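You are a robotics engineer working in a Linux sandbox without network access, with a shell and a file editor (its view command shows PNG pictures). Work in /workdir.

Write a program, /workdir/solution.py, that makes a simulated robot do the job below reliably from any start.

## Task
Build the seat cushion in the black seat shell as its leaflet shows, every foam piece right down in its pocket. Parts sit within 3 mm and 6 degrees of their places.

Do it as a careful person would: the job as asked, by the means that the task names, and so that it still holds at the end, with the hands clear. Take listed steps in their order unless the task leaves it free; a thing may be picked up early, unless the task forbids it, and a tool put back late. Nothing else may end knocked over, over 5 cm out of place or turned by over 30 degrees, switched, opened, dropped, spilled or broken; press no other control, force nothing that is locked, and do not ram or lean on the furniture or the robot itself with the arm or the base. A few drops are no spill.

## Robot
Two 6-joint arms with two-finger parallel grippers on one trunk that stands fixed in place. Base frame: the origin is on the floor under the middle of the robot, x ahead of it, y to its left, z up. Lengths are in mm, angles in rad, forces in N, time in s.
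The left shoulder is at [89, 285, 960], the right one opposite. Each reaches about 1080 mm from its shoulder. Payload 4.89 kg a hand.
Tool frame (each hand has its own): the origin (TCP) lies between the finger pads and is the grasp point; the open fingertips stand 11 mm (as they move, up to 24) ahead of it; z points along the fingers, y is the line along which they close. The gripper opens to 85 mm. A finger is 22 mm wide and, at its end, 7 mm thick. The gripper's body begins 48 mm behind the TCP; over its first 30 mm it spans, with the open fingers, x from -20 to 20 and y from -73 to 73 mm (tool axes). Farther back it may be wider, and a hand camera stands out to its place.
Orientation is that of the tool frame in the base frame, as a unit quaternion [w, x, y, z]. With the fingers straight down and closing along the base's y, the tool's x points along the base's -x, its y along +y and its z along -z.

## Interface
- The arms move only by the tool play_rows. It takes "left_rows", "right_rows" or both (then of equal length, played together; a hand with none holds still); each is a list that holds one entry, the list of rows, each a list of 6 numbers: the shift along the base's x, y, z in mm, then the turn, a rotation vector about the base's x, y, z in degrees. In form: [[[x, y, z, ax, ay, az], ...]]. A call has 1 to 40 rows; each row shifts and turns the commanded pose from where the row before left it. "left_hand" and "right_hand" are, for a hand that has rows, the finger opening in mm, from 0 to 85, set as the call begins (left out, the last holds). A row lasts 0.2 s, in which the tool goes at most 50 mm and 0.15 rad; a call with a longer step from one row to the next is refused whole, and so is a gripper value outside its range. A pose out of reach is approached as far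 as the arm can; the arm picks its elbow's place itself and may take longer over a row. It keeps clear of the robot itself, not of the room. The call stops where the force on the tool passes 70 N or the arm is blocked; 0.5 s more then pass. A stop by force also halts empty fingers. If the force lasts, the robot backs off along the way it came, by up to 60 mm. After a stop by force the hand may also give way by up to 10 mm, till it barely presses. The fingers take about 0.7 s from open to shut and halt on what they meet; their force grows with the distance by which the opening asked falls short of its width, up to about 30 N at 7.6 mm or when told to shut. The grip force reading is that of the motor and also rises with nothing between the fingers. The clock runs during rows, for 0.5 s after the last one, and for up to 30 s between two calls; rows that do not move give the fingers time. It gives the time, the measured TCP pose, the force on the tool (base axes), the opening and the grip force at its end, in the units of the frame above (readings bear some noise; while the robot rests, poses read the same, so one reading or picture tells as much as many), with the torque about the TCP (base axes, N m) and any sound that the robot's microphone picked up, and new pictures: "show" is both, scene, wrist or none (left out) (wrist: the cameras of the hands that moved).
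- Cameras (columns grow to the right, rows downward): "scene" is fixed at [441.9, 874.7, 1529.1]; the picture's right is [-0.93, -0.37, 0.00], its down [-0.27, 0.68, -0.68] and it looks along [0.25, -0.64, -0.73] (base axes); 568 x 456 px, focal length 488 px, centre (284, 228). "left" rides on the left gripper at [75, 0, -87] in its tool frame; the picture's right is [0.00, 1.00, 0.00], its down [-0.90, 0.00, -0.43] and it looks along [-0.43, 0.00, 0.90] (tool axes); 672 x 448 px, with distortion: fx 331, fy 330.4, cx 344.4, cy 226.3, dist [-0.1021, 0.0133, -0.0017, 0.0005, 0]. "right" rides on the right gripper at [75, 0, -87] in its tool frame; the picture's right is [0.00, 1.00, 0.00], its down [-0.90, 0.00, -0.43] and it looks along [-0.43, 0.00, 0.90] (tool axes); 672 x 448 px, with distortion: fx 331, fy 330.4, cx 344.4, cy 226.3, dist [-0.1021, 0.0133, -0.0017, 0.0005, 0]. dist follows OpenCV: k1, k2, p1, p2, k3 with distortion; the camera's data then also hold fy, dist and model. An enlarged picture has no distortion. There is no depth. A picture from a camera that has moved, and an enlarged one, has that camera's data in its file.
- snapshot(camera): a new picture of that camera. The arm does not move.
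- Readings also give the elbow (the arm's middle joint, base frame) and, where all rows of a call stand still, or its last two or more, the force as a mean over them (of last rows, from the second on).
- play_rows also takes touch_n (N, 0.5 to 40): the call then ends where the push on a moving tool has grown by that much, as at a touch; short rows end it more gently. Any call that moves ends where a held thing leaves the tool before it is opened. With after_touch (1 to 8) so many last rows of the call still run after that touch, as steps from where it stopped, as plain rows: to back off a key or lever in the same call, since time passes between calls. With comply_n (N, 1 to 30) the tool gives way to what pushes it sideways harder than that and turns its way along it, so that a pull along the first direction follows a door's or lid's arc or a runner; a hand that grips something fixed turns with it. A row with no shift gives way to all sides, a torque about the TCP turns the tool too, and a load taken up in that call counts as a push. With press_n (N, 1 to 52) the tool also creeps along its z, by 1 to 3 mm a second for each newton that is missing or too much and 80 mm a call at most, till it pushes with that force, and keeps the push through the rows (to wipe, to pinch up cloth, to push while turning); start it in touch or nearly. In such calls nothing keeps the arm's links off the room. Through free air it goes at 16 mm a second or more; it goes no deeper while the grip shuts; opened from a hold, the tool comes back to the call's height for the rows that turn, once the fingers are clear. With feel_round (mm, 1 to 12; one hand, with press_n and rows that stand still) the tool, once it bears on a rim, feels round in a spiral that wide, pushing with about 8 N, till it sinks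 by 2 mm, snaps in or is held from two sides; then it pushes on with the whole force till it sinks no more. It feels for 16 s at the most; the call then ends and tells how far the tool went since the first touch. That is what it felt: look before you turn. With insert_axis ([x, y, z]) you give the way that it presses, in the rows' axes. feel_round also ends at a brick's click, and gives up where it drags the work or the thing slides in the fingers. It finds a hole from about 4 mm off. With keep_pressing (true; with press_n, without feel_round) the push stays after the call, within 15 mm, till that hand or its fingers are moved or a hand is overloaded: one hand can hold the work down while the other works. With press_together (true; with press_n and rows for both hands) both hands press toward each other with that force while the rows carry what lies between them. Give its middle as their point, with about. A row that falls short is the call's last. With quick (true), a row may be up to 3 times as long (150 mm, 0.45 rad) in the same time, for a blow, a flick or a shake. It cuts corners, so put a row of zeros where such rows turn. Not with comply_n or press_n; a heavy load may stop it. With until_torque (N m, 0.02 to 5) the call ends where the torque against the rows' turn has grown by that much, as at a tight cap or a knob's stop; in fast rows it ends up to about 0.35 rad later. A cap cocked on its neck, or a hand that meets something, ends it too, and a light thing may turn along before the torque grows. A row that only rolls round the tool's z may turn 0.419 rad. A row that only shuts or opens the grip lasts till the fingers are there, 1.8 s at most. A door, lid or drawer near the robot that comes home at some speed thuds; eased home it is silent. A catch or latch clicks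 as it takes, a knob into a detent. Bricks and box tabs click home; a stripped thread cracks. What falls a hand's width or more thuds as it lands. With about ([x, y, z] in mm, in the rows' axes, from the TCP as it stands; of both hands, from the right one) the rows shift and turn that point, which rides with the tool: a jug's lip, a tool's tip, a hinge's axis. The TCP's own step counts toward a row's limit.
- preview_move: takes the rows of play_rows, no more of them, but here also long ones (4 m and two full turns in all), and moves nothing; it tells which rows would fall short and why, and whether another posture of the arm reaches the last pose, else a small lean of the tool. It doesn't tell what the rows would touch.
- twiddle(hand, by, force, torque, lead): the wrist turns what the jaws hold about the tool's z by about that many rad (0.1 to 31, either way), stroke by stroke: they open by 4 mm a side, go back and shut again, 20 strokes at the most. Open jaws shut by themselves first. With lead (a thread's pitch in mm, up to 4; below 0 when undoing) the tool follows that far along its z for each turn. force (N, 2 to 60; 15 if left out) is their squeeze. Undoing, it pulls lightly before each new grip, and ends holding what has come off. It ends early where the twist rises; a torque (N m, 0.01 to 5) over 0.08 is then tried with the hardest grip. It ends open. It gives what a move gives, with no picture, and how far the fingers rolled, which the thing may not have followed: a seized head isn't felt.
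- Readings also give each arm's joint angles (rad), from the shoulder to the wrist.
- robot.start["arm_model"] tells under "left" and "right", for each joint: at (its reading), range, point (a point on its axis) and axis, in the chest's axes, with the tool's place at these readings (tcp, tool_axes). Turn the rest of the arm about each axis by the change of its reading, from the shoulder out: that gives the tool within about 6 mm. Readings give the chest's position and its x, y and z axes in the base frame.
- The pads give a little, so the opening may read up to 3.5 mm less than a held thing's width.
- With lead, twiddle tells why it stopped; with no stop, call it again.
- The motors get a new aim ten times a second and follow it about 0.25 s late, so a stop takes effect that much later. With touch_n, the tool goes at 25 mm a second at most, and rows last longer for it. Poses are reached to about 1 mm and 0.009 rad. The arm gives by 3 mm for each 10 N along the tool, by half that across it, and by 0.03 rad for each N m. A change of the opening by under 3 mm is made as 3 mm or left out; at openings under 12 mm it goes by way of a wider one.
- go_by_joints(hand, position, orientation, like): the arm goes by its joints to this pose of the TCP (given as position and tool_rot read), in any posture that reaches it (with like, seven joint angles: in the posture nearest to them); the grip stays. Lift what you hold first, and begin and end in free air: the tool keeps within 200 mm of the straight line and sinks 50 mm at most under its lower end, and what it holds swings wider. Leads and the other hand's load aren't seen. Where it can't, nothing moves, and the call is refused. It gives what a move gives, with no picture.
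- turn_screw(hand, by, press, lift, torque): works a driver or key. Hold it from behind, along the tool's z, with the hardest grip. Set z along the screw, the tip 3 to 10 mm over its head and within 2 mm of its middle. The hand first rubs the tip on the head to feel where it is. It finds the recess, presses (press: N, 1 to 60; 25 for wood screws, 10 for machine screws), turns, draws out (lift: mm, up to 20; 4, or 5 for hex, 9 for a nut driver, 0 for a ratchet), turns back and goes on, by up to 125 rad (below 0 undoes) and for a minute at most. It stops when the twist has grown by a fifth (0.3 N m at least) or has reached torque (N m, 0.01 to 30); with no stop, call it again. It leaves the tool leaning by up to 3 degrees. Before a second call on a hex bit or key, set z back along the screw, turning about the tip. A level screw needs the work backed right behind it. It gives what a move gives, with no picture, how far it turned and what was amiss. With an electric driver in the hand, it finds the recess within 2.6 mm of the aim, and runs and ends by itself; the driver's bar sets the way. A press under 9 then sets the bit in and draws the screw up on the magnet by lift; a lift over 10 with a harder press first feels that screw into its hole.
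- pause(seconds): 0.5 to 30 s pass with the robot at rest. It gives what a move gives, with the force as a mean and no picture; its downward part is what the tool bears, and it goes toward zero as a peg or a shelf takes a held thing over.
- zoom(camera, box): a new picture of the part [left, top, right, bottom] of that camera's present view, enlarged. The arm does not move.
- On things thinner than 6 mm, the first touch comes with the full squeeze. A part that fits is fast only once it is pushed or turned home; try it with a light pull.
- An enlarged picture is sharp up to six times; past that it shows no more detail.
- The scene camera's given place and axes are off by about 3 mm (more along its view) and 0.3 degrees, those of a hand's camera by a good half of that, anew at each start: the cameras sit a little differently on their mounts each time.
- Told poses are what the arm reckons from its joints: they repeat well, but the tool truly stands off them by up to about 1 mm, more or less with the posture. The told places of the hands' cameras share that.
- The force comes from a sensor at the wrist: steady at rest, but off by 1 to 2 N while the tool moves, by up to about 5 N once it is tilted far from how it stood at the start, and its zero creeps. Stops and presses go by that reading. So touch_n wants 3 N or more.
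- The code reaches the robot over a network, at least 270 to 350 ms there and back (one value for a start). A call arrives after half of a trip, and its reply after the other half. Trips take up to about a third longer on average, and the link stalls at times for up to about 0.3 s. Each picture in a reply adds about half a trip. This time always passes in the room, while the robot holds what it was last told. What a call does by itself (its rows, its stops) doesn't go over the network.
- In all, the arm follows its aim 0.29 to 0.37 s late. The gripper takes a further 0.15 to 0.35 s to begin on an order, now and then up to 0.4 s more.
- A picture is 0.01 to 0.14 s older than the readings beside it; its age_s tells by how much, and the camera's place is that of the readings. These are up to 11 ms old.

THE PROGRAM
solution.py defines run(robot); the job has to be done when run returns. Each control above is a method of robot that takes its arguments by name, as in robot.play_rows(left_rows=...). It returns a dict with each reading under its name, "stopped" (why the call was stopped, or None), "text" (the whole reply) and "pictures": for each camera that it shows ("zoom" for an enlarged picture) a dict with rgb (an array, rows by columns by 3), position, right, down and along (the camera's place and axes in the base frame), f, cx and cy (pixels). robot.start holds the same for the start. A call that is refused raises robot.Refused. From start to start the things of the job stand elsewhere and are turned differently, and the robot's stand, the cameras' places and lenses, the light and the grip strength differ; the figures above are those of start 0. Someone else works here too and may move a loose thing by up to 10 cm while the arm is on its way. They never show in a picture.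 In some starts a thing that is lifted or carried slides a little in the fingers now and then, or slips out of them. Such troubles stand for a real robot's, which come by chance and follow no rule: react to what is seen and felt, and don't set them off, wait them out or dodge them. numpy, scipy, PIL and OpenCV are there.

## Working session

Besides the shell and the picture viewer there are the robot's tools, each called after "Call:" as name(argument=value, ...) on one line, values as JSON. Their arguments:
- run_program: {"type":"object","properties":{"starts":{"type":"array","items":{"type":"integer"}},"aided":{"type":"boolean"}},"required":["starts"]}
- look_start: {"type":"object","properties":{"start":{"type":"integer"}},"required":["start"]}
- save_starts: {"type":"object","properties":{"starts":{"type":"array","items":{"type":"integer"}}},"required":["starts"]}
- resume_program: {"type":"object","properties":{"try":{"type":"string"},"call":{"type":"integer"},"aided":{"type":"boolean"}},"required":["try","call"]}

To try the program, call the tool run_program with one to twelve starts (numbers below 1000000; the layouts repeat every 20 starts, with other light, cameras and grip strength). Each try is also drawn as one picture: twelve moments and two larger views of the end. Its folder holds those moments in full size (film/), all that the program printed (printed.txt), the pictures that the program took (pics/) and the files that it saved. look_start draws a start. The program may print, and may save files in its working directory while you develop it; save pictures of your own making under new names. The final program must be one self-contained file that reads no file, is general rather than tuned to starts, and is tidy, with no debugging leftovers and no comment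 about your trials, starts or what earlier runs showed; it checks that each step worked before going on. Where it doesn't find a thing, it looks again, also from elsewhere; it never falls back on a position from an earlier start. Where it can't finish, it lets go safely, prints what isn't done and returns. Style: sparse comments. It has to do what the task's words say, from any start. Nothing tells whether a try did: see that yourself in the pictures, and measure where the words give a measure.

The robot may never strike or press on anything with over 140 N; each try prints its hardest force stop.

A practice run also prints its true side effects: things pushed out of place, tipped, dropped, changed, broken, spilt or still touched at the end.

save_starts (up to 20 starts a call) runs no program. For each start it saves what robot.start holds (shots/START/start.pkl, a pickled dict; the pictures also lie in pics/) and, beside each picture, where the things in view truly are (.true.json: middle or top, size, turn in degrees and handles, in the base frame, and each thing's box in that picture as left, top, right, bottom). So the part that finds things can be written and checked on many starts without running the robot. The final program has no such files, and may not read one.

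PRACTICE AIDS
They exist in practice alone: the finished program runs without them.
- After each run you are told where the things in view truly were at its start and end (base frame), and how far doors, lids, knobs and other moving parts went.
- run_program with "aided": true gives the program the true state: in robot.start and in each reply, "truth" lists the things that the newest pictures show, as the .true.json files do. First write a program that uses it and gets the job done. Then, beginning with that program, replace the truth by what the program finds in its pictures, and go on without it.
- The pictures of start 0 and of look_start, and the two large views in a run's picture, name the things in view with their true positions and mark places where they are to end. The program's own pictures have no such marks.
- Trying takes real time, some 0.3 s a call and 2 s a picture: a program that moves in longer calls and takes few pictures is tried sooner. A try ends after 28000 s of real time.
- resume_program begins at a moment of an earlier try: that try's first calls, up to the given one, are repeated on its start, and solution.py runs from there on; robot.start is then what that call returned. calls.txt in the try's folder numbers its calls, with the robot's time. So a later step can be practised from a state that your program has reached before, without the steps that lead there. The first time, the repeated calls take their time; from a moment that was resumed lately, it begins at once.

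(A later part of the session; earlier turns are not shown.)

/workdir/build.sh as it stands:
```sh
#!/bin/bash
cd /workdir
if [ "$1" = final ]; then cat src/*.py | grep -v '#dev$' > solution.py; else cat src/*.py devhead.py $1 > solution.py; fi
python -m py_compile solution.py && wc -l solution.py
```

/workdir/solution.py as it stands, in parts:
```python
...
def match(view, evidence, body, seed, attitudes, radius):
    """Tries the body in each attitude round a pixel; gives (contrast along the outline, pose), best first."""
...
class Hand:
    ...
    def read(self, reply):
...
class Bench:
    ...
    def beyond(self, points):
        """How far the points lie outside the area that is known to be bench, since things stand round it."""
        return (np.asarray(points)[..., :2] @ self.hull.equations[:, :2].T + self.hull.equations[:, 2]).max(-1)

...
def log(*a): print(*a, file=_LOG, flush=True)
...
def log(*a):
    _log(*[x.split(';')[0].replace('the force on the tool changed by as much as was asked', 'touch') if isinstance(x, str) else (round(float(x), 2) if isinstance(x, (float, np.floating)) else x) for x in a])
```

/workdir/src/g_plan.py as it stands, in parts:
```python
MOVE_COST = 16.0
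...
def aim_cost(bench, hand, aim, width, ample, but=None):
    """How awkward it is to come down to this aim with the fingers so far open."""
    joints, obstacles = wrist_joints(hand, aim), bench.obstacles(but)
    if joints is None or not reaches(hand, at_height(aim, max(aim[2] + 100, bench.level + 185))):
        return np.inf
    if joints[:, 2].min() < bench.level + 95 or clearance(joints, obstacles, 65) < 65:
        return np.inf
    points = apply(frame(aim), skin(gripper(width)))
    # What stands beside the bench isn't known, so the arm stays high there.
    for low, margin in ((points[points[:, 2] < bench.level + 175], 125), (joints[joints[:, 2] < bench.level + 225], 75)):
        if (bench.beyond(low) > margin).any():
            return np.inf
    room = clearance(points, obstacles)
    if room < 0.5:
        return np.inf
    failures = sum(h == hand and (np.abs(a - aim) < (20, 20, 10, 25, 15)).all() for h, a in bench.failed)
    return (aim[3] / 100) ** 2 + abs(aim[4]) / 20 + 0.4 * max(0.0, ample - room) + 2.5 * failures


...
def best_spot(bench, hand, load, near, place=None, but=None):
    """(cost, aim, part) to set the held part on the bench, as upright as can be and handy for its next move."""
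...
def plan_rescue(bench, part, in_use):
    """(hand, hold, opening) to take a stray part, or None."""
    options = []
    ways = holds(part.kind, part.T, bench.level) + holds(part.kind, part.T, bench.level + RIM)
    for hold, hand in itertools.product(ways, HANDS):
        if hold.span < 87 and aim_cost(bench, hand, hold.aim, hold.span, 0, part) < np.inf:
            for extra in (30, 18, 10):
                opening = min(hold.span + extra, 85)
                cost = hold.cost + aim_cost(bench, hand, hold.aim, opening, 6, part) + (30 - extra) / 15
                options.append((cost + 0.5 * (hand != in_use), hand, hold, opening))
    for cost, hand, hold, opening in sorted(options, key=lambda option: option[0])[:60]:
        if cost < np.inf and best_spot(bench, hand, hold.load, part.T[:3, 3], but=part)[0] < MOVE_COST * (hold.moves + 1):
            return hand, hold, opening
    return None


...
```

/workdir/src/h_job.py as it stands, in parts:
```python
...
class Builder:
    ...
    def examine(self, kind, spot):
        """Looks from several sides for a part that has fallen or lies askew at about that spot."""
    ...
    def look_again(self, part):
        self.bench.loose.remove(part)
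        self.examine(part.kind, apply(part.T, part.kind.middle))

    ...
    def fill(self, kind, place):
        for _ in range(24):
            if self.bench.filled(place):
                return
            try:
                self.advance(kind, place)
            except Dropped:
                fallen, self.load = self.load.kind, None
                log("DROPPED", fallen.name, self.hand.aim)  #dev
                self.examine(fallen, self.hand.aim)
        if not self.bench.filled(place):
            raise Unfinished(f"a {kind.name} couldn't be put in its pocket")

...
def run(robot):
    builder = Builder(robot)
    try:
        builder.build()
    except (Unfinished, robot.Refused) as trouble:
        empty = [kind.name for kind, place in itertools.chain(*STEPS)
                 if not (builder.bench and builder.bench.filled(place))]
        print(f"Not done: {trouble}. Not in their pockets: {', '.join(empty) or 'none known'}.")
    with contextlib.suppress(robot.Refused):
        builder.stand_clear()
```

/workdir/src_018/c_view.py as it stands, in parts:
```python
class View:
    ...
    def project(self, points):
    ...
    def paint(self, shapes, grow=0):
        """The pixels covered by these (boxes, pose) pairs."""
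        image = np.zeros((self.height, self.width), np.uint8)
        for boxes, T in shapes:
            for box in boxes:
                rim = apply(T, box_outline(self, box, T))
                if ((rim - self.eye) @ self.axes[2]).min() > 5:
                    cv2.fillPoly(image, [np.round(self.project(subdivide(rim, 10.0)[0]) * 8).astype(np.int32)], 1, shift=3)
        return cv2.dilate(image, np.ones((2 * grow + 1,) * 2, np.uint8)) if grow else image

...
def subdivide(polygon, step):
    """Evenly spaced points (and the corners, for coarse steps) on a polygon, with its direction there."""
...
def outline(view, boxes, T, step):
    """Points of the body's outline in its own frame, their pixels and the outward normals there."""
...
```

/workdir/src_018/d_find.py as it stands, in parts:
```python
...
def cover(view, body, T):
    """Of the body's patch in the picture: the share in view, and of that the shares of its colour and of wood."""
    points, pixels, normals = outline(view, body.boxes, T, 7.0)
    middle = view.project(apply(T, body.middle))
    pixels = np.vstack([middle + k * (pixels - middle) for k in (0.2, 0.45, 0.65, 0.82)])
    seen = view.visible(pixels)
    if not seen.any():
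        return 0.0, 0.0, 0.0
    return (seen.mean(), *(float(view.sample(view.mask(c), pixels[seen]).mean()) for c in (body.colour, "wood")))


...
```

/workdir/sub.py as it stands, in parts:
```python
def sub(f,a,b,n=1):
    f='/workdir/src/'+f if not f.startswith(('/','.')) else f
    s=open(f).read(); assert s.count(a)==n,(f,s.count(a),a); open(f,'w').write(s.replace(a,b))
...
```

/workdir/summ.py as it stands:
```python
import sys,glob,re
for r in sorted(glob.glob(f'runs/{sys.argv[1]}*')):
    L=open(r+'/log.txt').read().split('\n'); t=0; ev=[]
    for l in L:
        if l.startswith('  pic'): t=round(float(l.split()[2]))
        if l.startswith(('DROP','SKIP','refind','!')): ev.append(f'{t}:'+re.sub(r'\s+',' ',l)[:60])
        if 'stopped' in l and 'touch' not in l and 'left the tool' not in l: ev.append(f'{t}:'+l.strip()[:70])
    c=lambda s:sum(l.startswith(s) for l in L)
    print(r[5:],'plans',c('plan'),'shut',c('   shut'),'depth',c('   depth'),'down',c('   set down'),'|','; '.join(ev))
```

Call:
run_program(starts=[301,302,304,305,306,309,310,311,320,323,327,333])

```text
start 301: the program ran to its end; ended at 640 s after 229 calls; force stops 0; side effects: none; picture: runs/021_start301/film.png
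truly, at the start (base frame, mm): black seat shell middle [579.0, 160.0, 748.0], turned -90.0 degrees; green foam cell middle [555.0, 376.0, 768.0], turned 83.0 degrees; blue foam cell middle [562.0, 451.0, 765.0], turned -86.0 degrees; green foam cell middle [664.0, -146.0, 768.0], turned -102.0 degrees; green foam cell middle [644.0, 426.0, 768.0], turned 107.0 degrees; green foam cell middle [660.0, -44.0, 768.0], turned 158.0 degrees; yellow foam cell middle [461.0, 423.0, 762.0], turned 38.0 degrees; blue foam cell middle [466.0, 537.0, 765.0], turned -44.0 degrees; green foam cell middle [778.0, 74.0, 768.0], turned -155.0 degrees; blue foam cell middle [565.0, 546.0, 765.0], turned -161.0 degrees; yellow foam cell middle [768.0, -38.0, 762.0], turned -29.0 degrees; yellow foam cell middle [769.0, 207.0, 762.0], turned -6.0 degrees; blue foam cell middle [735.0, 528.0, 765.0], turned -18.0 degrees; grey hip guide middle [417.0, 90.0, 781.0], turned 14.0 degrees; grey hip guide middle [542.0, -115.0, 781.0], turned -86.0 degrees; orange knee pommel middle [867.0, -199.0, 782.0], turned 0.0 degrees
truly, at the end (base frame, mm): black seat shell middle [579.0, 160.0, 748.0], turned -90.0 degrees; green foam cell middle [542.0, 131.0, 774.0], turned 90.0 degrees; blue foam cell middle [658.0, 247.0, 771.0], turned -90.0 degrees; green foam cell middle [542.0, 247.0, 774.0], turned -90.0 degrees; green foam cell middle [542.0, 73.0, 774.0], turned 90.0 degrees; green foam cell middle [600.0, 247.0, 774.0], turned 180.0 degrees; yellow foam cell middle [600.0, 189.0, 768.0], turned 0.0 degrees; blue foam cell middle [600.0, 131.0, 771.0], turned 0.0 degrees; green foam cell middle [600.0, 73.0, 774.0], turned -180.0 degrees; blue foam cell middle [658.0, 73.0,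 771.0], turned 180.0 degrees; yellow foam cell middle [658.0, 131.0, 768.0], turned 0.0 degrees; yellow foam cell middle [658.0, 189.0, 768.0], turned 0.0 degrees; blue foam cell middle [542.0, 189.0, 771.0], turned 0.0 degrees; grey hip guide middle [629.0, 28.0, 787.0], turned 90.0 degrees; grey hip guide middle [629.0, 292.0, 787.0], turned -90.0 degrees; orange knee pommel middle [492.0, 160.0, 788.0], turned 90.0 degrees

start 302: the program ran to its end; ended at 617 s after 236 calls; force stops 0; side effects: none; picture: runs/021_start302/film.png
truly, at the start (base frame, mm): black seat shell middle [579.0, 160.0, 748.0], turned -90.0 degrees; green foam cell middle [509.0, 356.0, 768.0], turned -80.0 degrees; blue foam cell middle [502.0, 547.0, 765.0], turned 104.0 degrees; green foam cell middle [703.0, -81.0, 768.0], turned 95.0 degrees; green foam cell middle [550.0, 444.0, 768.0], turned 54.0 degrees; green foam cell middle [419.0, 148.0, 768.0], turned -82.0 degrees; yellow foam cell middle [597.0, 361.0, 762.0], turned 7.0 degrees; blue foam cell middle [748.0, 127.0, 765.0], turned -113.0 degrees; green foam cell middle [601.0, -87.0, 768.0], turned -81.0 degrees; blue foam cell middle [448.0, 445.0, 765.0], turned -151.0 degrees; yellow foam cell middle [462.0, -39.0, 762.0], turned -174.0 degrees; yellow foam cell middle [714.0, 511.0, 762.0], turned 27.0 degrees; blue foam cell middle [730.0, 410.0, 765.0], turned -13.0 degrees; grey hip guide middle [516.0, -178.0, 781.0], turned -33.0 degrees; grey hip guide middle [839.0, -112.0, 781.0], turned -167.0 degrees; orange knee pommel middle [706.0, -158.0, 782.0], turned -150.0 degrees
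truly, at the end (base frame, mm): black seat shell middle [582.0, 131.0, 748.0], turned -91.0 degrees; green foam cell middle [546.0, 219.0, 774.0], turned -91.0 degrees; blue foam cell middle [546.0, 160.0, 771.0], turned 90.0 degrees; green foam cell middle [544.0, 44.0, 774.0], turned 179.0 degrees; green foam cell middle [545.0, 102.0, 774.0], turned 89.0 degrees; green foam cell middle [602.0, 44.0, 774.0], turned -91.0 degrees; yellow foam cell middle [662.0, 159.0, 768.0], turned -1.0 degrees; blue foam cell middle [661.0, 43.0, 771.0], turned -90.0 degrees; green foam cell middle [604.0, 217.0, 774.0], turned -91.0 degrees; blue foam cell middle [662.0, 217.0, 771.0], turned 179.0 degrees; yellow foam cell middle [661.0, 101.0, 768.0], turned 180.0 degrees; yellow foam cell middle [604.0, 159.0, 768.0], turned 0.0 degrees; blue foam cell middle [603.0, 102.0, 771.0], turned -1.0 degrees; grey hip guide middle [634.0, 261.0, 787.0], turned -90.0 degrees; grey hip guide middle [631.0, -1.0, 787.0], turned -90.0 degrees; orange knee pommel middle [495.0, 132.0, 788.0], turned -91.0 degrees

start 304: the program ran to its end; ended at 618 s after 231 calls; force stops 0; side effects: none; picture: runs/021_start304/film.png
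truly, at the start (base frame, mm): black seat shell middle [445.0, 97.0, 748.0], turned -97.0 degrees; green foam cell middle [364.0, 375.0, 768.0], turned -39.0 degrees; blue foam cell middle [658.0, 225.0, 765.0], turned 173.0 degrees; green foam cell middle [524.0, -270.0, 768.0], turned -17.0 degrees; green foam cell middle [658.0, 329.0, 768.0], turned -97.0 degrees; green foam cell middle [625.0, -128.0, 768.0], turned 107.0 degrees; yellow foam cell middle [476.0, 312.0, 762.0], turned -60.0 degrees; blue foam cell middle [632.0, 135.0, 765.0], turned 145.0 degrees; green foam cell middle [628.0, 55.0, 768.0], turned -93.0 degrees; blue foam cell middle [492.0, 412.0, 765.0], turned 171.0 degrees; yellow foam cell middle [689.0, -277.0, 762.0], turned -111.0 degrees; yellow foam cell middle [580.0, 421.0, 762.0], turned 167.0 degrees; blue foam cell middle [516.0, 494.0, 765.0], turned 179.0 degrees; grey hip guide middle [425.0, -131.0, 781.0], turned 64.0 degrees; grey hip guide middle [439.0, -246.0, 781.0], turned 157.0 degrees; orange knee pommel middle [531.0, -185.0, 782.0], turned -138.0 degrees
truly, at the end (base frame, mm): black seat shell middle [445.0, 97.0, 748.0], turned -97.0 degrees; green foam cell middle [405.0, 72.0, 774.0], turned -7.0 degrees; blue foam cell middle [513.0, 1.0, 771.0], turned 173.0 degrees; green foam cell middle [398.0, 15.0, 774.0], turned -97.0 degrees; green foam cell middle [419.0, 188.0, 774.0], turned -97.0 degrees; green foam cell middle [456.0, 8.0, 774.0], turned 83.0 degrees; yellow foam cell middle [528.0, 117.0, 768.0], turned -97.0 degrees; blue foam cell middle [534.0, 174.0, 771.0], turned 173.0 degrees; green foam cell middle [477.0, 181.0, 774.0], turned -97.0 degrees; blue foam cell middle [412.0, 130.0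, 771.0], turned 173.0 degrees; yellow foam cell middle [470.0, 123.0, 768.0], turned -97.0 degrees; yellow foam cell middle [521.0, 59.0, 768.0], turned 173.0 degrees; blue foam cell middle [463.0, 66.0, 771.0], turned 173.0 degrees; grey hip guide middle [510.0, 222.0, 787.0], turned 83.0 degrees; grey hip guide middle [479.0, -39.0, 787.0], turned 83.0 degrees; orange knee pommel middle [358.0, 108.0, 788.0], turned -97.0 degrees

start 305: the program ran to its end; ended at 636 s after 234 calls; force stops 0; side effects: none; picture: runs/021_start305/film.png
truly, at the start (base frame, mm): black seat shell middle [471.0, 111.0, 748.0], turned -89.0 degrees; green foam cell middle [340.0, 334.0, 768.0], turned 32.0 degrees; blue foam cell middle [540.0, 381.0, 765.0], turned -61.0 degrees; green foam cell middle [567.0, -111.0, 768.0], turned -18.0 degrees; green foam cell middle [673.0, 490.0, 768.0], turned 47.0 degrees; green foam cell middle [361.0, -148.0, 768.0], turned -105.0 degrees; yellow foam cell middle [651.0, 140.0, 762.0], turned -145.0 degrees; blue foam cell middle [432.0, 372.0, 765.0], turned -126.0 degrees; green foam cell middle [803.0, -179.0, 768.0], turned -1.0 degrees; blue foam cell middle [346.0, 487.0, 765.0], turned -153.0 degrees; yellow foam cell middle [530.0, -266.0, 762.0], turned 81.0 degrees; yellow foam cell middle [533.0, 511.0, 762.0], turned 141.0 degrees; blue foam cell middle [629.0, 376.0, 765.0], turned 17.0 degrees; grey hip guide middle [318.0, 17.0, 781.0], turned -176.0 degrees; grey hip guide middle [595.0, -183.0, 781.0], turned -80.0 degrees; orange knee pommel middle [361.0, -269.0, 782.0], turned 142.0 degrees
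truly, at the end (base frame, mm): black seat shell middle [471.0, 111.0, 748.0], turned -89.0 degrees; green foam cell middle [493.0, 24.0, 774.0], turned 1.0 degrees; blue foam cell middle [549.0, 200.0, 771.0], turned -89.0 degrees; green foam cell middle [432.0, 198.0, 774.0], turned -89.0 degrees; green foam cell middle [434.0, 81.0, 774.0], turned 91.0 degrees; green foam cell middle [490.0, 198.0, 774.0], turned -89.0 degrees; yellow foam cell middle [550.0, 141.0, 768.0], turned -179.0 degrees; blue foam cell middle [551.0, 25.0, 771.0], turned -89.0 degrees; green foam cell middle [436.0, 23.0, 774.0], turned 1.0 degrees; blue foam cell middle [433.0, 139.0, 771.0], turned -179.0 degrees; yellow foam cell middle [550.0, 84.0, 768.0], turned 91.0 degrees; yellow foam cell middle [492.0, 140.0, 768.0], turned -179.0 degrees; blue foam cell middle [492.0, 83.0, 771.0], turned 1.0 degrees; grey hip guide middle [523.0, -19.0, 787.0], turned -89.0 degrees; grey hip guide middle [518.0, 244.0, 787.0], turned -89.0 degrees; orange knee pommel middle [384.0, 109.0, 788.0], turned 91.0 degrees

start 306: the program ran to its end; ended at 681 s after 255 calls; force stops 0; side effects: none; picture: runs/021_start306/film.png
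truly, at the start (base frame, mm): black seat shell middle [511.0, 113.0, 748.0], turned -91.0 degrees; green foam cell middle [402.0, 490.0, 768.0], turned 137.0 degrees; blue foam cell middle [549.0, 316.0, 765.0], turned -98.0 degrees; green foam cell middle [525.0, -96.0, 768.0], turned -112.0 degrees; green foam cell middle [622.0, 357.0, 768.0], turned -92.0 degrees; green foam cell middle [321.0, -59.0, 768.0], turned -96.0 degrees; yellow foam cell middle [483.0, 473.0, 762.0], turned 93.0 degrees; blue foam cell middle [356.0, 360.0, 765.0], turned 71.0 degrees; green foam cell middle [383.0, -170.0, 768.0], turned -168.0 degrees; blue foam cell middle [351.0, 247.0, 765.0], turned 92.0 degrees; yellow foam cell middle [628.0, -153.0, 762.0], turned -71.0 degrees; yellow foam cell middle [327.0, 70.0, 762.0], turned -163.0 degrees; blue foam cell middle [589.0, 495.0, 765.0], turned -55.0 degrees; grey hip guide middle [627.0, -269.0, 781.0], turned -131.0 degrees; grey hip guide middle [476.0, -207.0, 781.0], turned 170.0 degrees; orange knee pommel middle [738.0, -232.0, 782.0], turned -73.0 degrees
truly, at the end (base frame, mm): black seat shell middle [511.0, 113.0, 748.0], turned -91.0 degrees; green foam cell middle [472.0, 26.0, 774.0], turned 179.0 degrees; blue foam cell middle [588.0, 24.0, 771.0], turned -91.0 degrees; green foam cell middle [533.0, 200.0, 774.0], turned -91.0 degrees; green foam cell middle [473.0, 85.0, 774.0], turned -91.0 degrees; green foam cell middle [529.0, 25.0, 774.0], turned -91.0 degrees; yellow foam cell middle [532.0, 142.0, 768.0], turned 179.0 degrees; blue foam cell middle [531.0, 83.0, 771.0], turned 89.0 degrees; green foam cell middle [475.0, 201.0, 774.0], turned 179.0 degrees; blue foam cell middle [591.0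, 199.0, 771.0], turned 89.0 degrees; yellow foam cell middle [589.0, 83.0, 768.0], turned -91.0 degrees; yellow foam cell middle [590.0, 140.0, 768.0], turned 178.0 degrees; blue foam cell middle [474.0, 143.0, 771.0], turned -91.0 degrees; grey hip guide middle [563.0, 243.0, 787.0], turned -91.0 degrees; grey hip guide middle [558.0, -20.0, 787.0], turned 89.0 degrees; orange knee pommel middle [423.0, 115.0, 788.0], turned 89.0 degrees

start 309: the program ran to its end; ended at 622 s after 230 calls; force stops 0; side effects: none; picture: runs/021_start309/film.png
truly, at the start (base frame, mm): black seat shell middle [626.0, 177.0, 748.0], turned -89.0 degrees; green foam cell middle [491.0, 387.0, 768.0], turned 180.0 degrees; blue foam cell middle [677.0, 507.0, 765.0], turned 35.0 degrees; green foam cell middle [825.0, -82.0, 768.0], turned 36.0 degrees; green foam cell middle [508.0, 538.0, 768.0], turned -157.0 degrees; green foam cell middle [489.0, -32.0, 768.0], turned 155.0 degrees; yellow foam cell middle [466.0, 307.0, 762.0], turned 4.0 degrees; blue foam cell middle [803.0, 276.0, 765.0], turned -139.0 degrees; green foam cell middle [824.0, 138.0, 768.0], turned -69.0 degrees; blue foam cell middle [567.0, 396.0, 765.0], turned 70.0 degrees; yellow foam cell middle [606.0, -100.0, 762.0], turned -99.0 degrees; yellow foam cell middle [718.0, 416.0, 762.0], turned 119.0 degrees; blue foam cell middle [815.0, 474.0, 765.0], turned -121.0 degrees; grey hip guide middle [838.0, -219.0, 781.0], turned -54.0 degrees; grey hip guide middle [692.0, -173.0, 781.0], turned 92.0 degrees; orange knee pommel middle [720.0, -82.0, 782.0], turned 94.0 degrees
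truly, at the end (base frame, mm): black seat shell middle [626.0, 177.0, 748.0], turned -89.0 degrees; green foam cell middle [648.0, 91.0, 774.0], turned -179.0 degrees; blue foam cell middle [647.0, 149.0, 771.0], turned 1.0 degrees; green foam cell middle [590.0, 90.0, 774.0], turned 1.0 degrees; green foam cell middle [589.0, 148.0, 774.0], turned -179.0 degrees; green foam cell middle [587.0, 264.0, 774.0], turned -179.0 degrees; yellow foam cell middle [705.0, 150.0, 768.0], turned 1.0 degrees; blue foam cell middle [703.0, 266.0, 771.0], turned -179.0 degrees; green foam cell middle [645.0, 265.0, 774.0], turned -89.0 degrees; blue foam cell middle [706.0, 92.0, 771.0], turned 91.0 degrees; yellow foam cell middle [646.0, 207.0, 768.0], turned -89.0 degrees; yellow foam cell middle [704.0, 208.0, 768.0], turned 91.0 degrees; blue foam cell middle [588.0, 206.0, 771.0], turned -89.0 degrees; grey hip guide middle [678.0, 47.0, 787.0], turned -89.0 degrees; grey hip guide middle [673.0, 309.0, 787.0], turned 91.0 degrees; orange knee pommel middle [538.0, 175.0, 788.0], turned 91.0 degrees

start 310: the program ran to its end; ended at 629 s after 232 calls; force stops 0; side effects: none; picture: runs/021_start310/film.png
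truly, at the start (base frame, mm): black seat shell middle [479.0, 110.0, 748.0], turned -90.0 degrees; green foam cell middle [322.0, 212.0, 768.0], turned 81.0 degrees; blue foam cell middle [455.0, 333.0, 765.0], turned 177.0 degrees; green foam cell middle [760.0, -265.0, 768.0], turned 84.0 degrees; green foam cell middle [497.0, 416.0, 768.0], turned 102.0 degrees; green foam cell middle [399.0, -110.0, 768.0], turned -109.0 degrees; yellow foam cell middle [347.0, 384.0, 762.0], turned 112.0 degrees; blue foam cell middle [651.0, 240.0, 765.0], turned -58.0 degrees; green foam cell middle [625.0, -163.0, 768.0], turned -122.0 degrees; blue foam cell middle [347.0, 478.0, 765.0], turned -93.0 degrees; yellow foam cell middle [445.0, -249.0, 762.0], turned -32.0 degrees; yellow foam cell middle [607.0, 408.0, 762.0], turned 176.0 degrees; blue foam cell middle [646.0, 60.0, 765.0], turned 72.0 degrees; grey hip guide middle [332.0, -218.0, 781.0], turned 36.0 degrees; grey hip guide middle [536.0, -239.0, 781.0], turned -19.0 degrees; orange knee pommel middle [481.0, -116.0, 782.0], turned 154.0 degrees
truly, at the end (base frame, mm): black seat shell middle [479.0, 110.0, 748.0], turned -90.0 degrees; green foam cell middle [500.0, 23.0, 774.0], turned 90.0 degrees; blue foam cell middle [558.0, 197.0, 771.0], turned -180.0 degrees; green foam cell middle [442.0, 23.0, 774.0], turned 90.0 degrees; green foam cell middle [442.0, 81.0, 774.0], turned 90.0 degrees; green foam cell middle [442.0, 197.0, 774.0], turned -90.0 degrees; yellow foam cell middle [558.0, 81.0, 768.0], turned 90.0 degrees; blue foam cell middle [442.0, 139.0, 771.0], turned -90.0 degrees; green foam cell middle [500.0, 197.0, 774.0], turned -90.0 degrees; blue foam cell middle [500.0,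 81.0, 771.0], turned -90.0 degrees; yellow foam cell middle [500.0, 139.0, 768.0], turned 0.0 degrees; yellow foam cell middle [558.0, 139.0, 768.0], turned 180.0 degrees; blue foam cell middle [558.0, 23.0, 771.0], turned 90.0 degrees; grey hip guide middle [529.0, 241.0, 787.0], turned 90.0 degrees; grey hip guide middle [529.0, -21.0, 787.0], turned -90.0 degrees; orange knee pommel middle [392.0, 110.0, 788.0], turned 90.0 degrees

start 311: the program ran to its end; ended at 709 s after 257 calls; force stops 0; side effects: none; picture: runs/021_start311/film.png
truly, at the start (base frame, mm): black seat shell middle [517.0, 205.0, 748.0], turned -90.0 degrees; green foam cell middle [388.0, 451.0, 768.0], turned -115.0 degrees; blue foam cell middle [485.0, 443.0, 765.0], turned -104.0 degrees; green foam cell middle [398.0, -127.0, 768.0], turned -130.0 degrees; green foam cell middle [643.0, 555.0, 768.0], turned 125.0 degrees; green foam cell middle [403.0, -22.0, 768.0], turned 28.0 degrees; yellow foam cell middle [585.0, 443.0, 762.0], turned 131.0 degrees; blue foam cell middle [680.0, 369.0, 765.0], turned -178.0 degrees; green foam cell middle [677.0, -107.0, 768.0], turned -65.0 degrees; blue foam cell middle [477.0, 581.0, 765.0], turned -35.0 degrees; yellow foam cell middle [774.0, -108.0, 762.0], turned -94.0 degrees; yellow foam cell middle [684.0, 440.0, 762.0], turned -95.0 degrees; blue foam cell middle [387.0, 537.0, 765.0], turned 56.0 degrees; grey hip guide middle [511.0, -53.0, 781.0], turned 58.0 degrees; grey hip guide middle [652.0, -1.0, 781.0], turned -61.0 degrees; orange knee pommel middle [706.0, 297.0, 782.0], turned -159.0 degrees
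truly, at the end (base frame, mm): black seat shell middle [517.0, 205.0, 748.0], turned -90.0 degrees; green foam cell middle [479.0, 176.0, 774.0], turned -90.0 degrees; blue foam cell middle [596.0, 292.0, 771.0], turned -90.0 degrees; green foam cell middle [480.0, 292.0, 774.0], turned -90.0 degrees; green foam cell middle [480.0, 118.0, 774.0], turned 90.0 degrees; green foam cell middle [538.0, 292.0, 774.0], turned 0.0 degrees; yellow foam cell middle [596.0, 234.0, 768.0], turned 89.0 degrees; blue foam cell middle [537.0, 176.0, 771.0], turned -91.0 degrees; green foam cell middle [537.0, 118.0, 774.0], turned -90.0 degrees; blue foam cell middle [595.0, 117.0, 771.0], turned 0.0 degrees; yellow foam cell middle [538.0, 234.0, 768.0], turned -90.0 degrees; yellow foam cell middle [596.0, 176.0, 768.0], turned -90.0 degrees; blue foam cell middle [480.0, 234.0, 771.0], turned 90.0 degrees; grey hip guide middle [567.0, 336.0, 787.0], turned 90.0 degrees; grey hip guide middle [566.0, 74.0, 787.0], turned -90.0 degrees; orange knee pommel middle [429.0, 205.0, 788.0], turned -90.0 degrees
truly, parts that move: white spares box right side turns from 90 (shut) to 0 (open) degrees: 0 at the start, 0 to 0 on the way, 0 at the end

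start 320: the program ran to its end; ended at 798 s after 295 calls; force stops 0; side effects: none; picture: runs/021_start320/film.png
truly, at the start (base frame, mm): black seat shell middle [720.0, 219.0, 748.0], turned -90.0 degrees; green foam cell middle [579.0, 442.0, 768.0], turned 43.0 degrees; blue foam cell middle [698.0, 553.0, 765.0], turned 170.0 degrees; green foam cell middle [904.0, 1.0, 768.0], turned -21.0 degrees; green foam cell middle [904.0, 358.0, 768.0], turned -102.0 degrees; green foam cell middle [716.0, -84.0, 768.0], turned 178.0 degrees; yellow foam cell middle [693.0, 443.0, 762.0], turned 85.0 degrees; blue foam cell middle [903.0, 246.0, 765.0], turned 42.0 degrees; green foam cell middle [931.0, 87.0, 768.0], turned -134.0 degrees; blue foam cell middle [591.0, 550.0, 765.0], turned -41.0 degrees; yellow foam cell middle [892.0, -100.0, 762.0], turned 150.0 degrees; yellow foam cell middle [875.0, 574.0, 762.0], turned 1.0 degrees; blue foam cell middle [848.0, 490.0, 765.0], turned -135.0 degrees; grey hip guide middle [646.0, -144.0, 781.0], turned -164.0 degrees; grey hip guide middle [807.0, -11.0, 781.0], turned -176.0 degrees; orange knee pommel middle [701.0, 6.0, 782.0], turned 41.0 degrees
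truly, at the end (base frame, mm): black seat shell middle [720.0, 219.0, 748.0], turned -90.0 degrees; green foam cell middle [682.0, 306.0, 774.0], turned 0.0 degrees; blue foam cell middle [740.0, 190.0, 771.0], turned -180.0 degrees; green foam cell middle [683.0, 190.0, 774.0], turned 0.0 degrees; green foam cell middle [740.0, 306.0, 774.0], turned -90.0 degrees; green foam cell middle [741.0, 132.0, 774.0], turned -180.0 degrees; yellow foam cell middle [798.0, 248.0, 768.0], turned 90.0 degrees; blue foam cell middle [798.0, 132.0, 771.0], turned 0.0 degrees; green foam cell middle [683.0, 131.0, 774.0], turned -90.0 degrees; blue foam cell middle [798.0, 307.0, 771.0], turned 0.0 degrees; yellow foam cell middle [740.0, 248.0, 768.0], turned -180.0 degrees; yellow foam cell middle [799.0, 190.0, 768.0], turned 0.0 degrees; blue foam cell middle [682.0, 248.0, 771.0], turned -89.0 degrees; grey hip guide middle [770.0, 88.0, 787.0], turned -90.0 degrees; grey hip guide middle [769.0, 350.0, 787.0], turned -90.0 degrees; orange knee pommel middle [632.0, 218.0, 788.0], turned -90.0 degrees

start 323: the program ran to its end; ended at 721 s after 256 calls; force stops 0; side effects: none; picture: runs/021_start323/film.png
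truly, at the start (base frame, mm): black seat shell middle [729.0, 160.0, 748.0], turned -90.0 degrees; green foam cell middle [598.0, 444.0, 768.0], turned 14.0 degrees; blue foam cell middle [917.0, 286.0, 765.0], turned -33.0 degrees; green foam cell middle [933.0, 136.0, 768.0], turned -160.0 degrees; green foam cell middle [886.0, 393.0, 768.0], turned -8.0 degrees; green foam cell middle [584.0, -33.0, 768.0], turned -178.0 degrees; yellow foam cell middle [777.0, 410.0, 762.0], turned 129.0 degrees; blue foam cell middle [684.0, 400.0, 765.0], turned 143.0 degrees; green foam cell middle [1004.0, -110.0, 768.0], turned 2.0 degrees; blue foam cell middle [934.0, 508.0, 765.0], turned -118.0 degrees; yellow foam cell middle [681.0, -60.0, 762.0], turned 81.0 degrees; yellow foam cell middle [679.0, 504.0, 762.0], turned -106.0 degrees; blue foam cell middle [850.0, 545.0, 765.0], turned 79.0 degrees; grey hip guide middle [636.0, -206.0, 781.0], turned -75.0 degrees; grey hip guide middle [821.0, -58.0, 781.0], turned 58.0 degrees; orange knee pommel middle [804.0, -207.0, 782.0], turned 111.0 degrees
truly, at the end (base frame, mm): black seat shell middle [729.0, 160.0, 748.0], turned -90.0 degrees; green foam cell middle [692.0, 248.0, 774.0], turned 0.0 degrees; blue foam cell middle [808.0, 73.0, 771.0], turned 0.0 degrees; green foam cell middle [692.0, 131.0, 774.0], turned 180.0 degrees; green foam cell middle [750.0, 73.0, 774.0], turned 0.0 degrees; green foam cell middle [749.0, 247.0, 774.0], turned -180.0 degrees; yellow foam cell middle [808.0, 190.0, 768.0], turned 90.0 degrees; blue foam cell middle [808.0, 248.0, 771.0], turned -180.0 degrees; green foam cell middle [692.0, 73.0, 774.0], turned 0.0 degrees; blue foam cell middle [692.0, 190.0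, 771.0], turned -90.0 degrees; yellow foam cell middle [750.0, 189.0, 768.0], turned 90.0 degrees; yellow foam cell middle [808.0, 132.0, 768.0], turned -90.0 degrees; blue foam cell middle [750.0, 132.0, 771.0], turned 90.0 degrees; grey hip guide middle [779.0, 292.0, 787.0], turned -90.0 degrees; grey hip guide middle [779.0, 30.0, 787.0], turned 90.0 degrees; orange knee pommel middle [642.0, 161.0, 788.0], turned -90.0 degrees

start 327: the program ran to its end; ended at 696 s after 260 calls; force stops 0; side effects: none; picture: runs/021_start327/film.png
truly, at the start (base frame, mm): black seat shell middle [711.0, 183.0, 748.0], turned -173.0 degrees; green foam cell middle [602.0, 419.0, 768.0], turned -140.0 degrees; blue foam cell middle [749.0, 545.0, 765.0], turned -86.0 degrees; green foam cell middle [616.0, -18.0, 768.0], turned -103.0 degrees; green foam cell middle [845.0, 369.0, 768.0], turned -170.0 degrees; green foam cell middle [523.0, -16.0, 768.0], turned 131.0 degrees; yellow foam cell middle [719.0, 465.0, 762.0], turned 141.0 degrees; blue foam cell middle [527.0, 557.0, 765.0], turned 38.0 degrees; green foam cell middle [712.0, -36.0, 768.0], turned -61.0 degrees; blue foam cell middle [627.0, 522.0, 765.0], turned 18.0 degrees; yellow foam cell middle [749.0, -164.0, 762.0], turned -25.0 degrees; yellow foam cell middle [884.0, 553.0, 762.0], turned 125.0 degrees; blue foam cell middle [884.0, 469.0, 765.0], turned -106.0 degrees; grey hip guide middle [563.0, -90.0, 781.0], turned -90.0 degrees; grey hip guide middle [571.0, -160.0, 781.0], turned 74.0 degrees; orange knee pommel middle [838.0, -59.0, 782.0], turned -112.0 degrees
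truly, at the end (base frame, mm): black seat shell middle [711.0, 183.0, 748.0], turned -173.0 degrees; green foam cell middle [678.0, 216.0, 774.0], turned -172.0 degrees; blue foam cell middle [685.0, 158.0, 771.0], turned -83.0 degrees; green foam cell middle [620.0, 209.0, 774.0], turned -173.0 degrees; green foam cell middle [627.0, 152.0, 774.0], turned -173.0 degrees; green foam cell middle [793.0, 230.0, 774.0], turned 98.0 degrees; yellow foam cell middle [750.0, 108.0, 768.0], turned -173.0 degrees; blue foam cell middle [807.0, 115.0, 771.0], turned 7.0 degrees; green foam cell middle [800.0, 173.0, 774.0], turned -83.0 degrees; blue foam cell middle [735.0, 223.0, 771.0], turned 7.0 degrees; yellow foam cell middle [743.0, 166.0, 768.0], turned 7.0 degrees; yellow foam cell middle [692.0, 100.0, 768.0], turned 97.0 degrees; blue foam cell middle [634.0, 93.0, 771.0], turned -83.0 degrees; grey hip guide middle [847.0, 149.0, 787.0], turned -173.0 degrees; grey hip guide middle [586.0, 117.0, 787.0], turned 7.0 degrees; orange knee pommel middle [700.0, 269.0, 788.0], turned -173.0 degrees

start 333: the program ran to its end; ended at 634 s after 234 calls; force stops 0; side effects: none; picture: runs/021_start333/film.png
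truly, at the start (base frame, mm): black seat shell middle [535.0, 208.0, 748.0], turned 167.0 degrees; green foam cell middle [410.0, 449.0, 768.0], turned -128.0 degrees; blue foam cell middle [694.0, 556.0, 765.0], turned -143.0 degrees; green foam cell middle [408.0, -160.0, 768.0], turned -77.0 degrees; green foam cell middle [511.0, 553.0, 768.0], turned -131.0 degrees; green foam cell middle [526.0, -9.0, 768.0], turned -73.0 degrees; yellow foam cell middle [506.0, 452.0, 762.0], turned -96.0 degrees; blue foam cell middle [640.0, 417.0, 765.0], turned -20.0 degrees; green foam cell middle [802.0, -66.0, 768.0], turned -108.0 degrees; blue foam cell middle [398.0, 555.0, 765.0], turned 131.0 degrees; yellow foam cell middle [502.0, -154.0, 762.0], turned 132.0 degrees; yellow foam cell middle [606.0, 497.0, 762.0], turned -88.0 degrees; blue foam cell middle [599.0, 596.0, 765.0], turned -21.0 degrees; grey hip guide middle [425.0, -72.0, 781.0], turned -88.0 degrees; grey hip guide middle [609.0, -162.0, 781.0], turned -91.0 degrees; orange knee pommel middle [676.0, -91.0, 782.0], turned -80.0 degrees
truly, at the end (base frame, mm): black seat shell middle [535.0, 208.0, 748.0], turned 167.0 degrees; green foam cell middle [445.0, 207.0, 774.0], turned -103.0 degrees; blue foam cell middle [503.0, 194.0, 771.0], turned 167.0 degrees; green foam cell middle [629.0, 225.0, 774.0], turned -103.0 degrees; green foam cell middle [515.0, 251.0, 774.0], turned -103.0 degrees; green foam cell middle [616.0, 167.0, 774.0], turned -103.0 degrees; yellow foam cell middle [490.0, 136.0, 768.0], turned -103.0 degrees; blue foam cell middle [603.0, 111.0, 771.0], turned -13.0 degrees; green foam cell middle [459.0, 263.0, 774.0], turned 167.0 degrees; blue foam cell middle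 [572.0, 238.0, 771.0], turned 77.0 degrees; yellow foam cell middle [559.0, 180.0, 768.0], turned 167.0 degrees; yellow foam cell middle [546.0, 124.0, 768.0], turned -103.0 degrees; blue foam cell middle [433.0, 150.0, 771.0], turned -13.0 degrees; grey hip guide middle [652.0, 130.0, 787.0], turned -12.0 degrees; grey hip guide middle [396.0, 188.0, 787.0], turned -13.0 degrees; orange knee pommel middle [555.0, 293.0, 788.0], turned 167.0 degrees
```

```bash
cd /workdir && python summ.py 021 | cut -c1-400; cat runs/021*/printed.txt
```

```text
021_start301 plans 15 shut 15 depth 15 down 0 | 637:!doubtful 0
021_start302 plans 15 shut 15 depth 15 down 0 | 614:!doubtful 0
021_start304 plans 15 shut 15 depth 15 down 0 | 616:!doubtful 0
021_start305 plans 15 shut 15 depth 15 down 0 | 633:!doubtful 0
021_start306 plans 17 shut 17 depth 15 down 1 | 99:DROPPED yellow cell [588.8 139.7 892.1 -1.38 -0. ]; 99:!examine yellow [588.8 139.7 892.1]; 120:!rescue yellow lean 0.23 ('left', array([541.43, 125.83, 796; 678:!doubtful 0
021_start309 plans 15 shut 15 depth 15 down 0 | 619:!doubtful 0
021_start310 plans 15 shut 15 depth 15 down 0 | 626:!doubtful 0
021_start311 plans 19 shut 17 depth 15 down 0 | 216:DROPPED green cell [407.2 -8.3 891.7 27.07 -0.08]; 216:!examine green [407.2 -8.3 891.7]; 568:DROPPED hip guide [511.9 -52.5 911.3 -32.27 0.06]; 568:!examine grey [511.9 -52.5 911.3]; 706:!doubtful 0
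021_start320 plans 21 shut 20 depth 15 down 3 | 195:DROPPED blue cell [893.4 238.4 891.1 38.79 -0.04]; 195:!examine blue [893.4 238.4 891.1]; 728:DROPPED knee pommel [689.2 43.5 921. 18.64 0.21]; 728:!examine orange [689.2 43.5 921. ]; 795:!doubtful 0
021_start323 plans 17 shut 17 depth 15 down 2 | 718:!doubtful 0
021_start327 plans 17 shut 17 depth 15 down 2 | 691:!doubtful 1
021_start333 plans 16 shut 15 depth 16 down 0 | 631:!doubtful 0
```

```bash
cd /workdir && cp -r src src_021 && ./build.sh final && awk 'length>120{print FNR": "length}' solution.py; grep -n "log(\|record(\|#dev\|vec(\|open(\|pickle\|truth" solution.py; python -m pyflakes solution.py 2>&1 | head; python -m pycodestyle --max-line-length=120 solution.py 2>&1 | head; python - <<'E'
import ast,re
s=open('solution.py').read(); t=ast.parse(s)
names=[n.name for n in ast.walk(t) if isinstance(n,(ast.FunctionDef,ast.ClassDef))]+[x.id for n in t.body if isinstance(n,ast.Assign) for g in n.targets for x in ast.walk(g) if isinstance(x,ast.Name)]
print('once only:',[n for n in names if len(re.findall(r'\b'+n+r'\b',s))<2])
for f in ast.walk(t):
    if isinstance(f,ast.FunctionDef):
        st={n.id for n in ast.walk(f) if isinstance(n,ast.Name) and isinstance(n.ctx,ast.Store)}|{a.arg for a in f.args.args}
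        ld={n.id for n in ast.walk(f) if isinstance(n,ast.Name) and isinstance(n.ctx,ast.Load)}
        u=st-ld-{'_','self'}
        if u: print(f.name,u)
L=s.split('\n')
for i,l in enumerate(L):
    if re.match(r'(def|class|@) ?',l) and i>2 and not L[i-1].startswith(('@','#')) and (L[i-1] or L[i-2] or not L[i-3]): print('blank',i+1,l)
print('triple blank',[i for i in range(len(L)-2) if not (L[i] or L[i+1] or L[i+2])])
E
grep -n "#" solution.py
```

```text
1820 solution.py
278: 123
1082: 121
1243: 122
185:# A hue is log(red / green), log(blue / green). Each colour has a hue relative to the wood's,
210:        chroma = np.log(soft[..., ::2] / soft[..., 1:2])
212:        self.chroma = chroma - np.log(self.wood[::2] / self.wood[1])
218:        middle = np.array(WOOD if hint is None else np.log(hint[::2] / hint[1]))
395:    level = np.log(view.rgb.mean(2) + 8)
449:    x = np.concatenate([apply(start, pivot) - pivot, Rotation.from_matrix(start[:3, :3]).as_rotvec()])
689:        turns = Rotation.from_rotvec(0.25 * steps[..., :3].reshape(-1, 3)).as_matrix() @ turns.repeat(16, 0)
824:                turn = Rotation.from_matrix(T[:3, :3] @ goal[:3, :3].T).as_rotvec(degrees=True)
python3.13: No module named pyflakes
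python3.13: No module named pycodestyle
once only: ['run', '__post_init__']
cover {'normals', 'points'}
triple blank []
86:    grip: float = 0.0   # height of the TCP over the foot
87:    turns: int = 1      # how many ways round it is the same
115:# The shell's frame: x to the right and y to the back as in the leaflet's view from above.
125:# The leaflet's steps, each a list of (part, its place in the shell's frame).
180:# The leaflet's stand: the sheet leans back along its own z.
185:# A hue is log(red / green), log(blue / green). Each colour has a hue relative to the wood's,
186:# a tolerance and a range of lightness relative to the wood's.
415:    share: float        # of the outline in view that lies on edges
417:    spread: np.ndarray  # standard errors along and about the body's axes
630:        # A guide's shaded sides are as dark as the shell.
706:# Heights over the tallest part of the TCP and of a carried part on the way, and over a grip for a look.
708:# How much wider than a part the fingers open to take it and to let it go.
881:    seen_from: float = 0.0        # how far off the camera was
882:    stray: bool = False           # it doesn't stand free on the bench
883:    only_eye: np.ndarray = None   # while it may be something else that looks so from there
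1029:    grip: np.ndarray   # the part's pose in the tool frame
1050:    span: float        # of what the fingers pass on their way down
1081:    # What stands beside the bench isn't known, so the arm stays high there.
1158:        # The squeeze turns the part square to the fingers.
1251:    # A part that leans on something is pressed on its low side.
1277:        # The hand turns on the way across, before it or after it.
1289:# Places round the middle of the work from which the shell is sighted and the bench is searched.
1311:    # Moving and looking
1384:    # Finding the things
1561:    # Handling one part
1637:                # With so little room, one finger is to slide down the rounded top and not to land on the foot.
1738:    # The job
```

```bash
cd /workdir && sed -n '278p;1082p;1243p' solution.py && python - <<'E'
from sub import *
sub('c_view.py','''                    cv2.fillPoly(image, [np.round(self.project(subdivide(rim, 10.0)[0]) * 8).astype(np.int32)], 1, shift=3)
''','''                    pixels = self.project(subdivide(rim, 10.0)[0])
                    cv2.fillPoly(image, [np.round(pixels * 8).astype(np.int32)], 1, shift=3)
''')
sub('g_plan.py','''    for low, margin in ((points[points[:, 2] < bench.level + 175], 125), (joints[joints[:, 2] < bench.level + 225], 75)):
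        if (bench.beyond(low) > margin).any():
''','''    for arm, high, margin in ((points, 175, 125), (joints, 225, 75)):
        if (bench.beyond(arm[arm[:, 2] < bench.level + high]) > margin).any():
''')
sub('g_plan.py','''        if cost < np.inf and best_spot(bench, hand, hold.load, part.T[:3, 3], but=part)[0] < MOVE_COST * (hold.moves + 1):
''','''        limit = MOVE_COST * (hold.moves + 1)
        if cost < np.inf and best_spot(bench, hand, hold.load, part.T[:3, 3], but=part)[0] < limit:
''')
sub('d_find.py','''    points, pixels, normals = outline(view, body.boxes, T, 7.0)
''','''    _, pixels, _ = outline(view, body.boxes, T, 7.0)
''')
sub('h_job.py','''        self.bench.loose.remove(part)
        self.examine(''','''        self.bench.loose = [p for p in self.bench.loose if p is not part]
        self.examine(''')
sub('h_job.py','''                log("DROPPED", fallen.name, self.hand.aim)  #dev
''','''                log("DROPPED", fallen.name, self.hand.aim)  #dev
                print(f"A {fallen.name} has left the fingers; looking for it.")
''')
sub('h_job.py','''    except (Unfinished, robot.Refused) as trouble:
''','''    except Exception as trouble:
        log("!TROUBLE", __import__("traceback").format_exc().replace(";", ","))  #dev
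''')
E
./build.sh "harness.py h3.py"; cat h2.py
```

```text
                    cv2.fillPoly(image, [np.round(self.project(subdivide(rim, 10.0)[0]) * 8).astype(np.int32)], 1, shift=3)
    for low, margin in ((points[points[:, 2] < bench.level + 175], 125), (joints[joints[:, 2] < bench.level + 225], 75)):
        if cost < np.inf and best_spot(bench, hand, hold.load, part.T[:3, 3], but=part)[0] < MOVE_COST * (hold.moves + 1):
1901 solution.py
P_CELL, P_TALL, P_ASKEW, SUBSET = 0.3, 0.6, 0.2, range(15)
```

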